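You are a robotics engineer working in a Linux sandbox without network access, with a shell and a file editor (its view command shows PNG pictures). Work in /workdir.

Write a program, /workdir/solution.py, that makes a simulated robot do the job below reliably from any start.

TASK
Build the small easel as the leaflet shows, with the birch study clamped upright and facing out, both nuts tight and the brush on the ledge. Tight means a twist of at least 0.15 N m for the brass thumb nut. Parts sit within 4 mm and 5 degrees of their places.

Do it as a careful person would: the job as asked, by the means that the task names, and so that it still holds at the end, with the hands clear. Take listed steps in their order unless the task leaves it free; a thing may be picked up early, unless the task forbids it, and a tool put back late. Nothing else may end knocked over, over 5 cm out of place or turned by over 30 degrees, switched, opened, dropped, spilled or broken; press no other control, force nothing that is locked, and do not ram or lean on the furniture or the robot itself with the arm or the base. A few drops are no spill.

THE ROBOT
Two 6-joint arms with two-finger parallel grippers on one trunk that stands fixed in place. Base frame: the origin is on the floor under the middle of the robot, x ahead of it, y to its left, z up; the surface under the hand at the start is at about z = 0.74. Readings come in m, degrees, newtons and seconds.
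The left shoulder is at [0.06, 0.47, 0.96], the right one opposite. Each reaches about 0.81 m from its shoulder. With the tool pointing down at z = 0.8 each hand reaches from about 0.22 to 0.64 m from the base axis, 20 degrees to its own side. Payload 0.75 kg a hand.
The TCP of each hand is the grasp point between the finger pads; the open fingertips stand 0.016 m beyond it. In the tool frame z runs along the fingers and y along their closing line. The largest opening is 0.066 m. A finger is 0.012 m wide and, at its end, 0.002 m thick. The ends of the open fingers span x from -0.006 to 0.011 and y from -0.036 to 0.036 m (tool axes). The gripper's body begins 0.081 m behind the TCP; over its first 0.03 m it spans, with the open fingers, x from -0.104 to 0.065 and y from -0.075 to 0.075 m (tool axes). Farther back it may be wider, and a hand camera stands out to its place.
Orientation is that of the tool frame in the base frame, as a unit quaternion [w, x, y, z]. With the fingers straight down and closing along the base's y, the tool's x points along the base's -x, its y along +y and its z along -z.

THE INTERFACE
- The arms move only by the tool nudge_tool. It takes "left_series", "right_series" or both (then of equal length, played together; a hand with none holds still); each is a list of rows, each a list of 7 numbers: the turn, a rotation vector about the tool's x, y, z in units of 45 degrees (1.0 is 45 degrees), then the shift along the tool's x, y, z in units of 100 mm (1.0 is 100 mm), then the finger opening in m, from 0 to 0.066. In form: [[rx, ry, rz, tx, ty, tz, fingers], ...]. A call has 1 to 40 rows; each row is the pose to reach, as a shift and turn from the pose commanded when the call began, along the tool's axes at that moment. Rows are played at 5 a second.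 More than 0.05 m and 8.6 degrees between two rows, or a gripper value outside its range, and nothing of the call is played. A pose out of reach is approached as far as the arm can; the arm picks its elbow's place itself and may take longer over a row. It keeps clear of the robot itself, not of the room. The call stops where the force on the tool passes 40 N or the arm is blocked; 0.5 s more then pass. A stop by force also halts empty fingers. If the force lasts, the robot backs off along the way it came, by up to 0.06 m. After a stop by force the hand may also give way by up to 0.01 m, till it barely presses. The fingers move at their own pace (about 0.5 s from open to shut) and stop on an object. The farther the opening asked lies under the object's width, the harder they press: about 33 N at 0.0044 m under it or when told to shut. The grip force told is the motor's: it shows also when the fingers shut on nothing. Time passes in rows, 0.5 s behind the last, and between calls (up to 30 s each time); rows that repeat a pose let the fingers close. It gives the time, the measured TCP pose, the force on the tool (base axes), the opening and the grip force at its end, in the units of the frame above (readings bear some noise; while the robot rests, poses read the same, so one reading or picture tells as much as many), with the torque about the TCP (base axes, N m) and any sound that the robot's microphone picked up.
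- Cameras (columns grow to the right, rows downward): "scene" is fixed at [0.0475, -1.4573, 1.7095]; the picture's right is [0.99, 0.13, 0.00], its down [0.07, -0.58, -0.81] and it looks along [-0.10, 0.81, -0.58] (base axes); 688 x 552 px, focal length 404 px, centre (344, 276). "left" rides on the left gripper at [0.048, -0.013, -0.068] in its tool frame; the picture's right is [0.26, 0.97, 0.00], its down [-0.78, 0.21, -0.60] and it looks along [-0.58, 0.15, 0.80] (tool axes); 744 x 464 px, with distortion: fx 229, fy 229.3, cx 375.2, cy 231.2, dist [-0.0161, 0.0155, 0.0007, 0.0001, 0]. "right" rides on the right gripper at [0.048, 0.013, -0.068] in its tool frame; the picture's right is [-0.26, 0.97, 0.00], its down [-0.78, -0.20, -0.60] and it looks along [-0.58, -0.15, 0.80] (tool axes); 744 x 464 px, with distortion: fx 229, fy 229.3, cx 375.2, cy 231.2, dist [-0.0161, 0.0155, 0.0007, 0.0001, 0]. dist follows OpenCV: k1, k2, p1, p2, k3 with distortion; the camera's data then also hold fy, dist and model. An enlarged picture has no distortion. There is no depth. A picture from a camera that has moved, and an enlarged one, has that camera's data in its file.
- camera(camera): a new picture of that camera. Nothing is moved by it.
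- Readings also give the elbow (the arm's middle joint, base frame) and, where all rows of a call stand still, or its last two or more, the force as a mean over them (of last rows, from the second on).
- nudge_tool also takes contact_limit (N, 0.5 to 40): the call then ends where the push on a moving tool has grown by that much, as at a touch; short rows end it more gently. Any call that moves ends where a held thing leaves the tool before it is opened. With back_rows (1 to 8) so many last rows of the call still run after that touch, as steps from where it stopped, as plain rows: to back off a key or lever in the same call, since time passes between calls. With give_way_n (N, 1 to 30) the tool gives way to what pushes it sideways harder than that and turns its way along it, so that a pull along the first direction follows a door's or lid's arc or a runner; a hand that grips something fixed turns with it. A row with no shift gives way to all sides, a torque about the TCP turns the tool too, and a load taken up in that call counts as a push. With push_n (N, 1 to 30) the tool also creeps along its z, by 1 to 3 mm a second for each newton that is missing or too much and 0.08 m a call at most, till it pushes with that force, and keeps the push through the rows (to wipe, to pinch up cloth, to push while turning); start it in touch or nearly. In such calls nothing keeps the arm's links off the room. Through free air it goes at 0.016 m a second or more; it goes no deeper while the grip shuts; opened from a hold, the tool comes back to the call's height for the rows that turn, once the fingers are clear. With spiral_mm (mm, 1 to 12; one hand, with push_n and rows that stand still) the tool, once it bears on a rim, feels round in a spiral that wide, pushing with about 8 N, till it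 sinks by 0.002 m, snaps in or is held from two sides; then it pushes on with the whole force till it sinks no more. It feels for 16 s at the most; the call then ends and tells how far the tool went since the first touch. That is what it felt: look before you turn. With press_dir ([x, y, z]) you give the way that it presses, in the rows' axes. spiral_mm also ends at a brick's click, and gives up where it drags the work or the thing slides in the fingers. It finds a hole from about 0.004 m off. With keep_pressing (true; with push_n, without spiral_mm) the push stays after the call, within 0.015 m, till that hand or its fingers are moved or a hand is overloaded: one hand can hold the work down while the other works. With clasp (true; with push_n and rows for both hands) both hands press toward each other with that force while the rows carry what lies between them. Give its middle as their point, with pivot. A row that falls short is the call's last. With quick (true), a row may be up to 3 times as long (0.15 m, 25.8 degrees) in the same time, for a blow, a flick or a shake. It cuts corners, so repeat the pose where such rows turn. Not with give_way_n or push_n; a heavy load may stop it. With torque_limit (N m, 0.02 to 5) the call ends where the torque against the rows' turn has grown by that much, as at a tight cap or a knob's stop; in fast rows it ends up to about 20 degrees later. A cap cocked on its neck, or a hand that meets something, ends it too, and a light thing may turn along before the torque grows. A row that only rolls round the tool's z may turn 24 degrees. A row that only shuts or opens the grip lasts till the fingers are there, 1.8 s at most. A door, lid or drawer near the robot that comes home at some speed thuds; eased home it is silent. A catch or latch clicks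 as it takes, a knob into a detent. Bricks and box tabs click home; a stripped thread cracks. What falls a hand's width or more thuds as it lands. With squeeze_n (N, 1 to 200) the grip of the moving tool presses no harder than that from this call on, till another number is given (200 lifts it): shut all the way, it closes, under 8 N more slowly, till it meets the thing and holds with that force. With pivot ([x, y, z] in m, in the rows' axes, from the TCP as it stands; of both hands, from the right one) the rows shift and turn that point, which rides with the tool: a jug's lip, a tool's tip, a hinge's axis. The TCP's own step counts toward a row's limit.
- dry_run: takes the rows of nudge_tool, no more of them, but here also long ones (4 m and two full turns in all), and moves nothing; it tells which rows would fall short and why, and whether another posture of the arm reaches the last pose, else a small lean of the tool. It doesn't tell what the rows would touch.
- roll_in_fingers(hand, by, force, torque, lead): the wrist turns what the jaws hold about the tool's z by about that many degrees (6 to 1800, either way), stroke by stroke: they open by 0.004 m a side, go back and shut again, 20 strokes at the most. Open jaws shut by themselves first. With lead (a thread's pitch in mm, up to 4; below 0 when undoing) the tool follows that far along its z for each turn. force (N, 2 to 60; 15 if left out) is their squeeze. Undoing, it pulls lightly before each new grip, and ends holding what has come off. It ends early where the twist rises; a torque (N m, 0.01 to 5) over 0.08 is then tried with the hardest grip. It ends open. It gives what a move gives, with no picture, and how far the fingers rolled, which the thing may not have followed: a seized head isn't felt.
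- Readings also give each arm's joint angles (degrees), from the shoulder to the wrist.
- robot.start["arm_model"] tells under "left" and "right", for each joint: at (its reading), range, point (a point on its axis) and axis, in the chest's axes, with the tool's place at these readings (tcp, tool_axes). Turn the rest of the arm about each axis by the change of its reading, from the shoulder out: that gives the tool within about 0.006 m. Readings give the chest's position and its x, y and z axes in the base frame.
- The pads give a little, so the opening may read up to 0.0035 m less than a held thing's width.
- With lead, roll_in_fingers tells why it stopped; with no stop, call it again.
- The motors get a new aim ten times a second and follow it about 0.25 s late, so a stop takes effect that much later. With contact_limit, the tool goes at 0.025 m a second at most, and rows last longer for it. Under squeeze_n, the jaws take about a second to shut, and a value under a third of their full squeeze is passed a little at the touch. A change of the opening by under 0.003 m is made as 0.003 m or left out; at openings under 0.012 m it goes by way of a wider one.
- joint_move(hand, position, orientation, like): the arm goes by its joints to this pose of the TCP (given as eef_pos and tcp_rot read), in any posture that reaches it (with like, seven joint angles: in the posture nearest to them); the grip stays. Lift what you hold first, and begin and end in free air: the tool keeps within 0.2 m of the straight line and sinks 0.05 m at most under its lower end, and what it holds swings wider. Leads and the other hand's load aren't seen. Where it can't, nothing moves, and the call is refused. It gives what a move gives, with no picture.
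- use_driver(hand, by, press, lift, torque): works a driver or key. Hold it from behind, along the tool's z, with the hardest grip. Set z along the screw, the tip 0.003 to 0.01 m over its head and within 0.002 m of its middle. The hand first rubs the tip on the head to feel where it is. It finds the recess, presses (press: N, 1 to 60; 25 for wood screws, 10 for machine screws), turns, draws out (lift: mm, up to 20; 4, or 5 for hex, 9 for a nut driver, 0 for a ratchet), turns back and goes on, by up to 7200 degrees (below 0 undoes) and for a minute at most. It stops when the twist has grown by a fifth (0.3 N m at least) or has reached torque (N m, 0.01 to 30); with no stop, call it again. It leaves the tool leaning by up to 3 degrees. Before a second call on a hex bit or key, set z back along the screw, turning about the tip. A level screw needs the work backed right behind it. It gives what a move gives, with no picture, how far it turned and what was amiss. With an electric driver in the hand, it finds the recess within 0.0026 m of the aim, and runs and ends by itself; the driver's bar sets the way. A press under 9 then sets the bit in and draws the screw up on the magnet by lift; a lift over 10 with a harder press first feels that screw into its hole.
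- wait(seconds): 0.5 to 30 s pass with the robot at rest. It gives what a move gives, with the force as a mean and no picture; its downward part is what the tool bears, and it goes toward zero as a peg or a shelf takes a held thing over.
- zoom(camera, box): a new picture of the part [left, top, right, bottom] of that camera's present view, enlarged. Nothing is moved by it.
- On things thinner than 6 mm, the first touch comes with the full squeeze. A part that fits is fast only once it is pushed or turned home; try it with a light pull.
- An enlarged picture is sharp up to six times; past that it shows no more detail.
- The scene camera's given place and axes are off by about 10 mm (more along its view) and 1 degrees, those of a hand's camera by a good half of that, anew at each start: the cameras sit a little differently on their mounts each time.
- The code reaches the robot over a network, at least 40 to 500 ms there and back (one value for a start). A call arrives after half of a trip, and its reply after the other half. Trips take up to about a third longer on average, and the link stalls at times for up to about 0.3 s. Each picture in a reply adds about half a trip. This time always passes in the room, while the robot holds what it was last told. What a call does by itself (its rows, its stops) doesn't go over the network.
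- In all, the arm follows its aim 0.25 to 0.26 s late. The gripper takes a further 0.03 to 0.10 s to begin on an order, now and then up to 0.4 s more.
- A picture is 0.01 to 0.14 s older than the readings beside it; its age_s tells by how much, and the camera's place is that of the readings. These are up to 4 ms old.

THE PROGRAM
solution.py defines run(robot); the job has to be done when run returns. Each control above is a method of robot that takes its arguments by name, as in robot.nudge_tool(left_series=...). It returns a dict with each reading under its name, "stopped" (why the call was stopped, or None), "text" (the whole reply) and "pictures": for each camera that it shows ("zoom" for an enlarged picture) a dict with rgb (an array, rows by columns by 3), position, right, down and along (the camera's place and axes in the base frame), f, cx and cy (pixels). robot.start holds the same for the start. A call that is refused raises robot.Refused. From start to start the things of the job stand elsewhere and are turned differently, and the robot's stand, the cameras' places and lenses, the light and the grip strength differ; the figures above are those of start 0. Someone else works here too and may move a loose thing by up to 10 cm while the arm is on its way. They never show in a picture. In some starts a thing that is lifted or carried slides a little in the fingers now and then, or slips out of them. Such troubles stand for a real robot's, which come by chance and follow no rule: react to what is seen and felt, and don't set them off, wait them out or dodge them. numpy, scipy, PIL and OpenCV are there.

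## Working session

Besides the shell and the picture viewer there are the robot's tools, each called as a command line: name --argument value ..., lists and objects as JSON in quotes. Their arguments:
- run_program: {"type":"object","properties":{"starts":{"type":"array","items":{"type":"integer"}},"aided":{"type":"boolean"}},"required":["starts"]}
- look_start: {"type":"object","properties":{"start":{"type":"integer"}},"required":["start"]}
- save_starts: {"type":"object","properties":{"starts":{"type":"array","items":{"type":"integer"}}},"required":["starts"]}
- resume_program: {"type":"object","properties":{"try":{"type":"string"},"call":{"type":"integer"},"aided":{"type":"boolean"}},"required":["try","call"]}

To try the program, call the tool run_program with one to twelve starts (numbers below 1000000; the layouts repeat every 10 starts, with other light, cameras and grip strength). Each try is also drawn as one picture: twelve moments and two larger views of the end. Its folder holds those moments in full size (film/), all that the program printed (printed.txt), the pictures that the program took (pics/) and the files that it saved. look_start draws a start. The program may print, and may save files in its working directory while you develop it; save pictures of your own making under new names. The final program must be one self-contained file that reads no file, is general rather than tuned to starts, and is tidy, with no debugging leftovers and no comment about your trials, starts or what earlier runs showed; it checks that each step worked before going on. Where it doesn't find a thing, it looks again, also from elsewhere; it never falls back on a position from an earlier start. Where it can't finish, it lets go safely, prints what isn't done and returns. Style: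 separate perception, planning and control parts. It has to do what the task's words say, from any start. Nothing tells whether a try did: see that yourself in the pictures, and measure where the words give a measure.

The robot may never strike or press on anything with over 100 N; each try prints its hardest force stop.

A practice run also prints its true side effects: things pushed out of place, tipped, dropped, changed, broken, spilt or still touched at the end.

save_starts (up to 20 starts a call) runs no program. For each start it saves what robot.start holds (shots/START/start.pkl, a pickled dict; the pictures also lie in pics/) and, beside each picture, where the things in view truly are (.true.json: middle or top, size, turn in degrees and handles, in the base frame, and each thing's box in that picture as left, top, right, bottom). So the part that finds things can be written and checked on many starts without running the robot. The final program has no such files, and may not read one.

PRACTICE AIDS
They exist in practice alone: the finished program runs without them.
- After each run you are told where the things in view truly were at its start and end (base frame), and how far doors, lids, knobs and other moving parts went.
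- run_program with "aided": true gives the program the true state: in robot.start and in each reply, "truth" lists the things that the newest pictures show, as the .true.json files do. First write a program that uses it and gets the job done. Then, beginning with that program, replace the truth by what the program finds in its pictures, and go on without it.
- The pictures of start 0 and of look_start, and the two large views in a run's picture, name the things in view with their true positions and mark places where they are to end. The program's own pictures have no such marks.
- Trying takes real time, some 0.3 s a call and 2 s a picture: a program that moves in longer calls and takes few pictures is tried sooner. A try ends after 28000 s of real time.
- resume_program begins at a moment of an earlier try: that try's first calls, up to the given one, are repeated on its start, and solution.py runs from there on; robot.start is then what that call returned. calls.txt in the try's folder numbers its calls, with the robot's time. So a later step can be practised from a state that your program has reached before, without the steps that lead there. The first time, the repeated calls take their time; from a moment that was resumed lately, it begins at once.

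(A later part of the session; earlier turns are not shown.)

```bash
cd /workdir; ls; ls dev; wc -l src/* 2>/dev/null
```

```text
dev
pics
runs
shots
solution.py
src
start0
ba.py
cal.pkl
e1.py
e2.py
e3.py
e4.py
e5.py
e6.py
e7.py
e8.py
env.py
grip.pkl
kin.py
lib0.py
lib1.py
mock.py
mont.py
p.json
parts_p.py
plot.py
t1.py
t10.py
t11.py
t12.py
t13.py
t14.py
t15.py
t16.py
t17.py
t18.py
t19.py
t2.py
t20.py
t21.py
t3.py
t4.py
t5.py
t6.py
t7.py
t8.py
t9.py
tools.py
  125 src/a_geometry.py
  133 src/b_shape.py
  174 src/c_parts.py
   82 src/d_linkage.py
  218 src/e_edges.py
  133 src/f_tracker.py
  106 src/g_finder.py
  184 src/h_eyes.py
  149 src/i_space.py
   96 src/j_grasps.py
  233 src/k_planner.py
 1633 total
```

```bash
cd /workdir; cat src/a_geometry.py src/b_shape.py src/c_parts.py src/d_linkage.py
```

```text
import collections
import functools
import itertools

import cv2
import numpy as np
from scipy.sparse.csgraph import dijkstra
from scipy.spatial.transform import Rotation

# ============================================================================
# GEOMETRY. Lengths are in metres and angles in degrees. A pose is a 4 x 4
# matrix. A twist is (shift, rotation vector in radians) in the pose's own axes.
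# ============================================================================

EX, EY, EZ = np.eye(3)


def unit(v):
    v = np.asarray(v, float)
    return v / np.maximum(np.linalg.norm(v, axis=-1, keepdims=True), 1e-12)


def shift(x=0.0, y=0.0, z=0.0):
    m = np.eye(4)
    m[:3, 3] = x, y, z
    return m


def pose(rotation, position):
    m = np.eye(4)
    m[:3, :3], m[:3, 3] = rotation[:3, :3], position
    return m


def skew(v):
    return np.array([[0, -v[2], v[1]], [v[2], 0, -v[0]], [-v[1], v[0], 0.0]])


def turn(vector):
    """The pose that turns by a rotation vector."""
    m = np.eye(4)
    m[:3, :3] = cv2.Rodrigues(np.radians(np.asarray(vector, float)))[0]
    return m


def rx(angle):
    return turn(EX * angle)


def ry(angle):
    return turn(EY * angle)


def rz(angle):
    return turn(EZ * angle)


def turn_of(m):
    """The rotation vector of a pose."""
    return Rotation.from_matrix(m[:3, :3]).as_rotvec(degrees=True)


def inv(m):
    return np.linalg.inv(m)


def apply(m, points):
    return np.asarray(points, float) @ m[:3, :3].T + m[:3, 3]


def apply_each(stack, point):
    return stack[..., :3, :3] @ point + stack[..., :3, 3]


def from_twist(twist):
    return pose(turn(np.degrees(twist[3:])), twist[:3])


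def to_twist(m):
    return np.r_[m[:3, 3], np.radians(turn_of(m))]


def adjoint(m):
    """Carries a twist from the axes of m into those of its parent."""
    a = np.zeros((6, 6))
    a[:3, :3] = a[3:, 3:] = m[:3, :3]
    a[:3, 3:] = skew(m[:3, 3]) @ m[:3, :3]
    return a


def poses(rotations, positions):
    """A stack of poses."""
    m = np.tile(np.eye(4), (len(rotations), 1, 1))
    m[:, :3, :3], m[:, :3, 3] = rotations, positions
    return m


def spread(millimetres, degrees):
    """Covariance of a twist from standard deviations (one or three of each)."""
    return np.diag(np.r_[np.ones(3) * millimetres / 1000, np.radians(np.ones(3) * degrees)] ** 2)


def angle_between(a, b):
    return float(np.degrees(np.arccos(np.clip(unit(a) @ unit(b), -1, 1))))


def apart(a, b):
    """Distance and angle between two poses."""
    cosine = (np.trace(a[:3, :3].T @ b[:3, :3]) - 1) / 2
    return float(np.linalg.norm(a[:3, 3] - b[:3, 3])), float(np.degrees(np.arccos(np.clip(cosine, -1, 1))))


def blend(a, b, share):
    """The pose part of the way from a to b."""
    return pose(a @ turn(turn_of(inv(a) @ b) * share), a[:3, 3] + (b - a)[:3, 3] * share)


def heading(m):
    return float(np.degrees(np.arctan2(m[1, 0], m[0, 0])))


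def wrap(angle):
    return (angle + 180.0) % 360.0 - 180.0


# ============================================================================
# SHAPES of the easel's parts and of the robot's hand
# ============================================================================


class Shape:
    """Convex solids, and points along their edges. Builders take millimetres."""

    def __init__(self, material, pitch=1.5):
        self.material, self.pitch = material, pitch / 1000
        self.solids, self.rows, self.frames, self.halves = [], [], [], []

    def line(self, frame, a, b, first, second, radius=0.0, side=0, slack=0.12):
        """An edge between two faces' normals, or one side (1 or -1) of a round rod."""
        a, b = apply(frame, np.array([a, b]) / 1000)
        first, second = np.array([first, second]) @ frame[:3, :3].T
        count = max(1, int(np.linalg.norm(b - a) / self.pitch - 0.5))
        inset = 0 if side else radius / 1000 * (first + second) / (1 + first @ second)
        points = a - inset + (b - a) * ((np.arange(count) + 1.0) / (count + 1))[:, None]
        facts = np.r_[unit(b - a), first, second, radius / 1000, side, (slack + 0.12 * radius * (not side)) / 1000]
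        self.rows.append(np.c_[points, np.tile(facts, (count, 1)), np.arange(count)])

    def solid(self, frame, corners, normals, inset):
        """Adds a solid that hides what lies behind it, and the block round it that can collide."""
        low, high = corners.min(axis=0) / 1000, corners.max(axis=0) / 1000
        self.frames.append(frame @ shift(*(low + high) / 2))
        self.halves.append((high - low) / 2)
        corners, normals = apply(frame, corners / 1000), np.vstack([normals, -EZ, EZ]) @ frame[:3, :3].T
        planes = np.c_[normals, (corners @ normals.T).max(axis=0) - inset / 1000]
        self.solids.append((planes, self.frames[-1][:3, 3], np.linalg.norm(self.halves[-1])))

    def loft(self, sections, frame=np.eye(4), radius=0.3, edges=True, slack=0.12, ends=(True, True)):
        """A convex solid through rectangles (z, x0, x1, y0, y1)."""
        rings = np.array([[(x0, y0, z), (x1, y0, z), (x1, y1, z), (x0, y1, z)] for z, x0, x1, y0, y1 in sections], float)
        faces = unit(np.cross(np.roll(rings, -1, axis=1)[:-1] - rings[:-1], rings[1:] - rings[:-1]))
        self.solid(frame, rings.reshape(-1, 3), faces.reshape(-1, 3), 0.25 + 0.45 * radius)
        if edges:
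            layers = np.vstack([[[-EZ] * 4], faces, [[EZ] * 4]])
            for level, ring in enumerate(rings):
                for k in range(4):
                    if (level == 0 and ends[0]) or (level == len(rings) - 1 and ends[1]):
                        self.line(frame, ring[k], ring[(k + 1) % 4], layers[level, k], layers[level + 1, k], radius, 0, slack)
                    if level:
                        self.line(frame, rings[level - 1, k], ring[k], layers[level, k], layers[level, k - 1], radius, 0, slack)
        return self

    def box(self, x, y, z, **options):
        return self.loft([(z[0], *x, *y), (z[1], *x, *y)], **options)

    def rim(self, outline, z, up, frame=np.eye(4), hole=True, slack=0.12):
        """The rim of a hole, or of a disc, in a face that looks up (1) or down (-1)."""
        start = len(self.rows)
        for a, b in zip(outline, np.roll(outline, -1, axis=0)):
            wall = unit([b[1] - a[1], a[0] - b[0], 0]) * (-1 if hole else 1)
            self.line(frame, [*a, z], [*b, z], EZ * up, wall, slack=slack)
        if len(outline) > 4:
            arcs = np.array_split(np.vstack(self.rows[start:]), 4)
            self.rows[start:] = [np.c_[arc[:, :-1], np.arange(len(arc))] for arc in arcs]
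        return self

    def rod(self, profile, frame=np.eye(4), edges=True, slack=0.15):
        """A round solid through circles (z, radius)."""
        around = np.c_[circle(1, 12), np.zeros(12)]
        for (z0, r0), (z1, r1) in zip(profile, profile[1:]):
            self.solid(frame, np.vstack([around * min(r0, r1) + EZ * z for z in (z0, z1)]), around, 0.3 + 0.05 * min(r0, r1))
            for side in (1, -1) if edges else ():
                self.line(frame, (0, 0, z0), (0, 0, z1), EX, EY, r0, side, slack)
                row = self.rows[-1]
                row[:, 12] = np.linspace(r0, r1, len(row) + 2)[1:-1] / 1000
        return self

    def done(self):
        """Drops the edge points at which two solids join, and packs the rest."""
        rows = np.vstack(self.rows) if self.rows else np.zeros((0, 16))
        edge = np.repeat(np.arange(len(self.rows)), [len(row) for row in self.rows]).astype(int)
        keep = np.ones(len(rows), bool)
        for out, back in ((rows[:, 6:9], rows[:, 9:12]), (rows[:, 9:12], rows[:, 6:9])):
            probe = rows[:, :3] + out * (rows[:, 12:13] + 0.0015) - back * 0.001
            for planes, _, _ in self.solids:
                inside = (probe @ planes[:, :3].T < planes[:, 3]).all(axis=1)
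                own = ((rows[:, :3] - (out + back) * 0.001) @ planes[:, :3].T < planes[:, 3]).all(axis=1)
                keep &= ~inside | own | (rows[:, 13] != 0)
        self.frames, self.halves = np.array(self.frames), np.array(self.halves)
        signs = np.array(list(itertools.product((-1, 1), repeat=3)))
        self.corners = np.array([apply(frame, signs * half) for frame, half in zip(self.frames, self.halves)])
        low, high = self.corners.min(axis=(0, 1)), self.corners.max(axis=(0, 1))
        self.centre, self.size = (low + high) / 2, high - low
        rows, self.edge = rows[keep], edge[keep]
        self.point, self.direction, self.first, self.second = np.split(rows[:, :12], 4, axis=1)
        self.radius, self.side, self.slack, self.rank = rows[:, 12], rows[:, 13], rows[:, 14], rows[:, 15].astype(int)
        return self

    def spread(self, millimetres, degrees, axes=np.eye(4)):
        """Covariance of a twist that is given about the shape's centre, in the axes of a rotation."""
        carry = adjoint(pose(axes, self.centre))
        return carry @ spread(millimetres, degrees) @ carry.T

    def solids_at(self, place, grow=0.0):
        result = []
        for planes, centre, radius in self.solids:
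            normals = planes[:, :3] @ place[:3, :3].T
            result.append((np.c_[normals, planes[:, 3] + normals @ place[:3, 3] + grow], apply(place, centre), radius + 2 * grow))
        return result

    def contour(self, eye):
        """Seen from eye: the edge points, their outward sides, which are silhouettes, which show."""
        sight = unit(eye - self.point)
        first, second = (np.einsum("ij,ij->i", sight, normal) for normal in (self.first, self.second))
        round_rod = self.side != 0
        against_air = (np.minimum(first, second) < 0.03) | round_rod
        across, middle = unit(np.cross(sight, self.direction)), unit(self.first + self.second)
        sign = np.where(round_rod, self.side, np.sign(np.einsum("ij,ij->i", across, middle)))
        outward = np.where(against_air[:, None], across * sign[:, None], middle)
        seen = (np.maximum(first, second) > 0.08) | round_rod
        seen &= np.abs(np.einsum("ij,ij->i", sight, self.direction)) < 0.97
        if self.material in ("finger", "board"):
            seen &= against_air
        return self.point + outward * self.radius[:, None], outward, against_air, seen


def rectangle(x, y, half_x, half_y):
    return np.array([(-1, -1), (1, -1), (1, 1), (-1, 1)]) * (half_x, half_y) + (x, y)


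def circle(radius, count, y=0.0):
    angles = np.arange(count) * 2 * np.pi / count
    return np.c_[np.cos(angles) * radius, np.sin(angles) * radius + y]


def span(half, middle=0.0):
    return middle - half, middle + half


LEAN = 10.9
SOCKETS = shift(-0.0253, 0, 0.0427) @ ry(LEAN)
SOCKET_DEPTH, POST_GAP = 0.030, 0.070
BOARD_HALF = np.array([0.175, 0.370])
TABLE_TOP, BOARD_THICKNESS = 0.740, 0.011
BOARD_TOP = TABLE_TOP + BOARD_THICKNESS
BOARD_FROM_BASE, HOLDER, RESTS = shift(-0.017), shift(0.135, -0.255), shift(-0.145)
POSTS_ACROSS = (-70, 0, 70)


def base_shape():
    shape = Shape("wood")
    for y in (107, -107):
        shape.box(span(92.3), span(12, y), (3, 29), radius=1.3).box(span(80), span(4, y), (0, 3), edges=False)
    shape.box(span(17), span(95), (-35, 0), frame=SOCKETS).box((61, 84.5), span(96), (6.8, 24.8))
    for y in POSTS_ACROSS:
        shape.rim(rectangle(0, y, 8.35, 9.4), 0, 1, SOCKETS)
    return shape.done()


def post_shape(length, chamfer, inset):
    sections = [(0, inset), (chamfer, 0), (length - 5, 0), (length, 3)]
    return Shape("wood").loft([(z, *span(8 - less), *span(9 - less)) for z, less in sections])


def ledge_shape():
    shape = Shape("wood").box((-42.8, 15.1), span(105), (0, 13.5))
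    for x in ((-42.8, -39.6), (-24.9, -21.9)):
        shape.box(x, span(105), (11.5, 20.5))
    for y in POSTS_ACROSS:
        shape.rim(rectangle(0, y, 8.8, 9.8), 13.5, 1).rim(rectangle(0, y, 8.8, 9.8), 0, -1)
    return shape.done()


def study_shape():
    picture = rectangle(0, 0, 56.15, 83.6)
    return Shape("any").box(span(6), span(90), (0, 125)).rim(picture, 0, 1, shift(-0.006, 0, 0.0625) @ ry(-90)).done()


def clamp_shape():
    shape = Shape("wood").box(span(28), span(25), (0, 18.6))
    for frame in (np.eye(4), rz(180)):
        shape.loft([(-6.4, 26, 28, -25, 25), (2, 19.5, 28, -25, 25)], frame)
    return shape.rim(rectangle(0, 0, 8.55, 9.6), 18.6, 1).rim(rectangle(0, 0, 8.55, 9.6), 0, -1).done()


def rail_shape():
    shape = Shape("wood").box(span(15), span(90), (0, 14))
    for z, up in ((14, 1), (0, -1)):
        shape.rim(rectangle(0, 0, 8.8, 9.8), z, up).rim(circle(4.5, 16, 70), z, up).rim(circle(4.5, 16, -70), z, up)
    return shape.done()


def nut_shape():
    shape = Shape("brass", 0.8).rod([(4.6, 12.2), (15.4, 12.2)], slack=0.3).rod([(0, 7), (5.5, 7)])
    shape.rod([(15, 10), (16, 10)], edges=False)
    shape.rim(circle(11.5, 32), 16, 1, hole=False).rim(circle(12.2, 32), 4.6, -1, hole=False, slack=0.4)
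    return shape.rim(circle(3.25, 12), 16, 1).rim(circle(7, 20), 0, -1, hole=False).rim(circle(3.25, 12), 0, -1).done()


def brush_shape():
    handle = [(-82, 2.2), (-70, 3.2), (-30, 5.3), (15, 5.4), (38, 4.3)]
    shape = Shape("teal").rod(handle, rx(-90), slack=0.3).rod([(38, 4.4), (85, 4.4)], rx(-90), edges=False)
    return shape.rim(circle(4.2, 12), 39, -1, rx(-90), hole=False, slack=0.5).done()


def with_fittings(shape):
    """Adds the study's holder and the brush's rests, which stand on the board."""
    for side in (1, -1):
        for x in ((7, 21), (-21, -7)):
            shape.box(x, span(8, 60 * side), (0, 28), frame=HOLDER, edges=False)
        shape.box(span(13), span(4.5, 28.5 * side), (0, 17), frame=RESTS, edges=False)
    return shape.done()


def board_shape():
    return with_fittings(Shape("board", 4).box(*(span(1000 * half) for half in BOARD_HALF), (-1000 * BOARD_THICKNESS, 0)))


FITTINGS = with_fittings(Shape("wood"))
SHAPES = {
    "board": board_shape(), "base": base_shape(), "ledge": ledge_shape(), "study": study_shape(),
    "upright": post_shape(205, 3.1, 1.8).rod([(205, 2.7), (230.5, 2.7)]).rim(circle(2.2, 8), 231, 1, hole=False, slack=0.3).done(),
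    "mast": post_shape(250, 5, 3).done(), "clamp": clamp_shape(), "rail": rail_shape(), "nut": nut_shape(), "brush": brush_shape(),
}
LOOSE_PARTS = ("ledge", "mast", "upright 1", "upright 2", "rail", "clamp", "brush", "nut 1", "nut 2")
WAYS_TO_LIE = {
    "base": [np.eye(4)], "brush": [np.eye(4)], "rail": [np.eye(4), ry(90)], "nut": [np.eye(4), rx(180), rx(90)],
    "upright": [ry(90), ry(90) @ rz(90)], "mast": [ry(90), ry(90) @ rz(90)], "study": [np.eye(4), ry(90), ry(-90)],
    "ledge": [np.eye(4), rx(180), ry(90), ry(-90)], "clamp": [np.eye(4), rx(180), rx(90), ry(90)],
}


def kind(name):
    """'upright 2' is of the kind 'upright'."""
    return name.split()[0]


def shape_of(name):
    return SHAPES[kind(name)]


def laid(name, rotation, x=0.0, y=0.0):
    """The pose of a part that lies on the board, turned so and with its middle at x, y."""
    corners = shape_of(name).corners @ rotation[:3, :3].T
    middle = rotation[:3, :3] @ shape_of(name).centre
    return pose(rotation, (x - middle[0], y - middle[1], BOARD_TOP - corners[..., 2].min()))


def middle_of(name, place):
    return apply(place, shape_of(name).centre)


SIDES = ("left", "right")
OTHER = {"left": "right", "right": "left"}
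SHOULDERS = {"left": shift(0.06, 0.47, 0), "right": shift(0.06, -0.47, 0)}
MOUNTS = {"left": pose(turn([-31.2, -23.96, 72.41]), [0.0485, -0.0125, -0.0668]),
          "right": pose(turn([-25.71, -33.35, 100.82]), [0.0473, 0.0116, -0.0684])}
FINGER = [(-81, -21, 21, 6, 22), (-58, -27, 28, 6, 23), (-40, -23, 21, 5.5, 24), (-22, -15.4, 15.9, 3.8, 18.7), (16, -1.35, 8.55, -0.13, 1.5)]
FULLY_OPEN = 0.066
PINCH = np.array([0.003, 0, 0.014])


def finger_section(z, opening, sign, more=0.0):
    x0, x1, y0, y1 = (np.interp(z, [row[0] for row in FINGER], [row[k] for row in FINGER]) for k in range(1, 5))
    return (z, x0 - more, x1 + more, *sorted((sign * (opening / 2 + y0 - more), sign * (opening / 2 + y1 + more))))


def finger_tips(opening):
    """The straight ends of both fingers, whose edges show how the camera is mounted."""
    shape = Shape("finger", 1)
    for sign in (1, -1):
        shape.loft([finger_section(z, 1000 * opening, sign) for z in (-22, 16)], radius=0, ends=(False, True))
    return shape.done()


@functools.lru_cache(maxsize=None)
def finger_shadows(millimetres):
    """Both fingers, a little enlarged, as they hide things from a camera."""
    shape = Shape("finger")
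    for sign, levels in itertools.product((1, -1), ((-22, 16.8), (-40, -21), (-58, -39), (-81, -57))):
        shape.loft([finger_section(z, millimetres, sign, 0.9) for z in levels], radius=0, edges=False)
    return shape.done()


@functools.lru_cache(maxsize=None)
def finger_blocks(millimetres):
    """Both fingers in thin slices, as they collide."""
    shape, levels = Shape("finger"), (-81, -58, -44, -30, -17, -6, 2, 8, 13, 16)
    for sign, pair in itertools.product((1, -1), zip(levels, levels[1:])):
        shape.loft([finger_section(z, millimetres, sign) for z in pair], edges=False)
    return shape.done()


def solid_boxes(*boxes):
    shape = Shape("robot")
    for x, y, z, *frame in boxes:
        shape.box(x, y, z, frame=frame[0] if frame else np.eye(4), edges=False)
    return shape.done()


def hand_shape(side):
    """The last block is the one that can meet the arm's own forearm."""
    return solid_boxes((span(22), span(75), (-100, -81)), (span(29), span(75), (-116, -100)), ((-45, 26), span(26), (-165, -105)),
                       (span(28), span(32), (-222, -160)), (span(10), span(10), (-28, -2), MOUNTS[side]),
                       ((20, 55), span(6, 1000 * MOUNTS[side][1, 3]), (-96, -80)), ((-70, -30), span(14), (-150, -118)),
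                       (span(23), span(22), span(17), shift(-0.085, 0, -0.126) @ ry(25)))


HANDS = {side: hand_shape(side) for side in SIDES}
LINKS = {1: solid_boxes(((-30, 30), span(45), (0, 320)), ((0, 90), span(50), (270, 335))),
         2: solid_boxes((span(32), span(40), (-20, 300)))}


# ============================================================================
# KINEMATICS of one arm: waist, shoulder, elbow, forearm roll, wrist, tool roll
# ============================================================================

UPPER_ARM, UPPER_ARM_KINK = float(np.hypot(0.3, 0.06)), float(np.degrees(np.arctan2(0.06, 0.3)))
FOREARM, HAND = 0.3, 0.1998
LOWEST = np.array([-110, -70, 22, -167, 12, -168.0])
HIGHEST = np.array([110, 66, 150, 167, 116, 168.0])
JOINT_AXIS = [2, 1, 1, 2, 1, 2]
MASSES = [(0.0, 0, 0, 0), (0.8, 0.01, 0, 0.21), (0.35, 0, 0, 0.1), (0.4, 0, 0, 0.25), (0.12, 0, 0, 0.04), (0.7, -0.012, 0, 0.105)]


def spin(axis, angles):
    """Rotation matrices about a coordinate axis."""
    cos, sin = np.cos(np.radians(angles)), np.sin(np.radians(angles))
    i, j = (axis + 1) % 3, (axis + 2) % 3
    m = np.zeros(np.shape(angles) + (3, 3))
    m[..., axis, axis], m[..., i, i], m[..., j, j], m[..., j, i], m[..., i, j] = 1, cos, cos, sin, -sin
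    return m


class Linkage:
    """Angles and poses may be stacked along leading axes."""

    def __init__(self, root):
        self.root = root

    def frames(self, angles):
        """The poses of the six links, each on its joint's axis, and of the TCP."""
        angles = np.asarray(angles, float)
        frames = np.tile(np.eye(4), angles.shape[:-1] + (7, 1, 1))
        rotation, position = self.root[:3, :3], self.root[:3, 3]
        for k, reach in enumerate([(0, 0, 0), (0.06, 0, 0.3), (0, 0, 0), (0, 0, FOREARM), (0, 0, 0), (0, 0, HAND)]):
            rotation = rotation @ spin(JOINT_AXIS[k], angles[..., k])
            frames[..., k, :3, :3], frames[..., k, :3, 3] = rotation, position
            position = position + rotation @ reach
        frames[..., 6, :3, :3], frames[..., 6, :3, 3] = rotation, position
        return frames

    def tool(self, angles):
        return self.frames(angles)[..., 6, :, :]

    def jacobian(self, angles):
        """The tool's twist for one radian of each joint."""
        frames = self.frames(angles)
        axes, back = frames[np.arange(6), :3, JOINT_AXIS], frames[6, :3, :3].T
        return np.vstack([back @ np.cross(axes, frames[6, :3, 3] - frames[:6, :3, 3]).T, back @ axes.T])

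    def weight(self, angles):
        """The torque of the links' own weight on each joint, in N m."""
        frames = self.frames(angles)
        pulls = np.array([-9.8 * mass[0] * EZ for mass in MASSES])
        centres = np.array([apply(frame, mass[1:]) for frame, mass in zip(frames, MASSES)])
        return np.array([np.cross(centres[k:] - frames[k, :3, 3], pulls[k:]).sum(axis=0) @ frames[k, :3, JOINT_AXIS[k]]
                         for k in range(6)])

    def solve(self, tools):
        """The angles that give each pose; not-a-number where it is out of reach."""
        tools = inv(self.root) @ tools
        wrist = tools[..., :3, 3] - tools[..., :3, 2] * HAND
        far = np.linalg.norm(wrist, axis=-1)
        with np.errstate(invalid="ignore"):
            slope = np.degrees(np.arccos(wrist[..., 2] / far))
            lift = np.degrees(np.arccos((UPPER_ARM ** 2 + far ** 2 - FOREARM ** 2) / (2 * UPPER_ARM * far)))
            drop = np.degrees(np.arccos((FOREARM ** 2 + far ** 2 - UPPER_ARM ** 2) / (2 * FOREARM * far)))
        waist = np.degrees(np.arctan2(wrist[..., 1], wrist[..., 0]))
        rest = np.swapaxes(spin(2, waist) @ spin(1, slope + drop), -1, -2) @ tools[..., :3, :3]
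        hand = [np.arctan2(rest[..., 1, 2], rest[..., 0, 2]), np.arccos(np.clip(rest[..., 2, 2], -1, 1)),
                np.arctan2(rest[..., 2, 1], -rest[..., 2, 0])]
        angles = np.stack([waist, slope - lift - UPPER_ARM_KINK, drop + lift + UPPER_ARM_KINK, *np.degrees(hand)], axis=-1)
        return np.where(np.all((angles > LOWEST) & (angles < HIGHEST), axis=-1, keepdims=True), angles, np.nan)


ARM = Linkage(np.eye(4))


def strain(angles):
    """A cost that grows towards the joints' limits and is infinite out of reach."""
    room = np.minimum(angles - LOWEST, HIGHEST - angles) / [20, 15, 25, 30, 20, 25]
    return np.nan_to_num((np.clip(1 - room, 0, 1) ** 2).sum(axis=-1), nan=np.inf)
```

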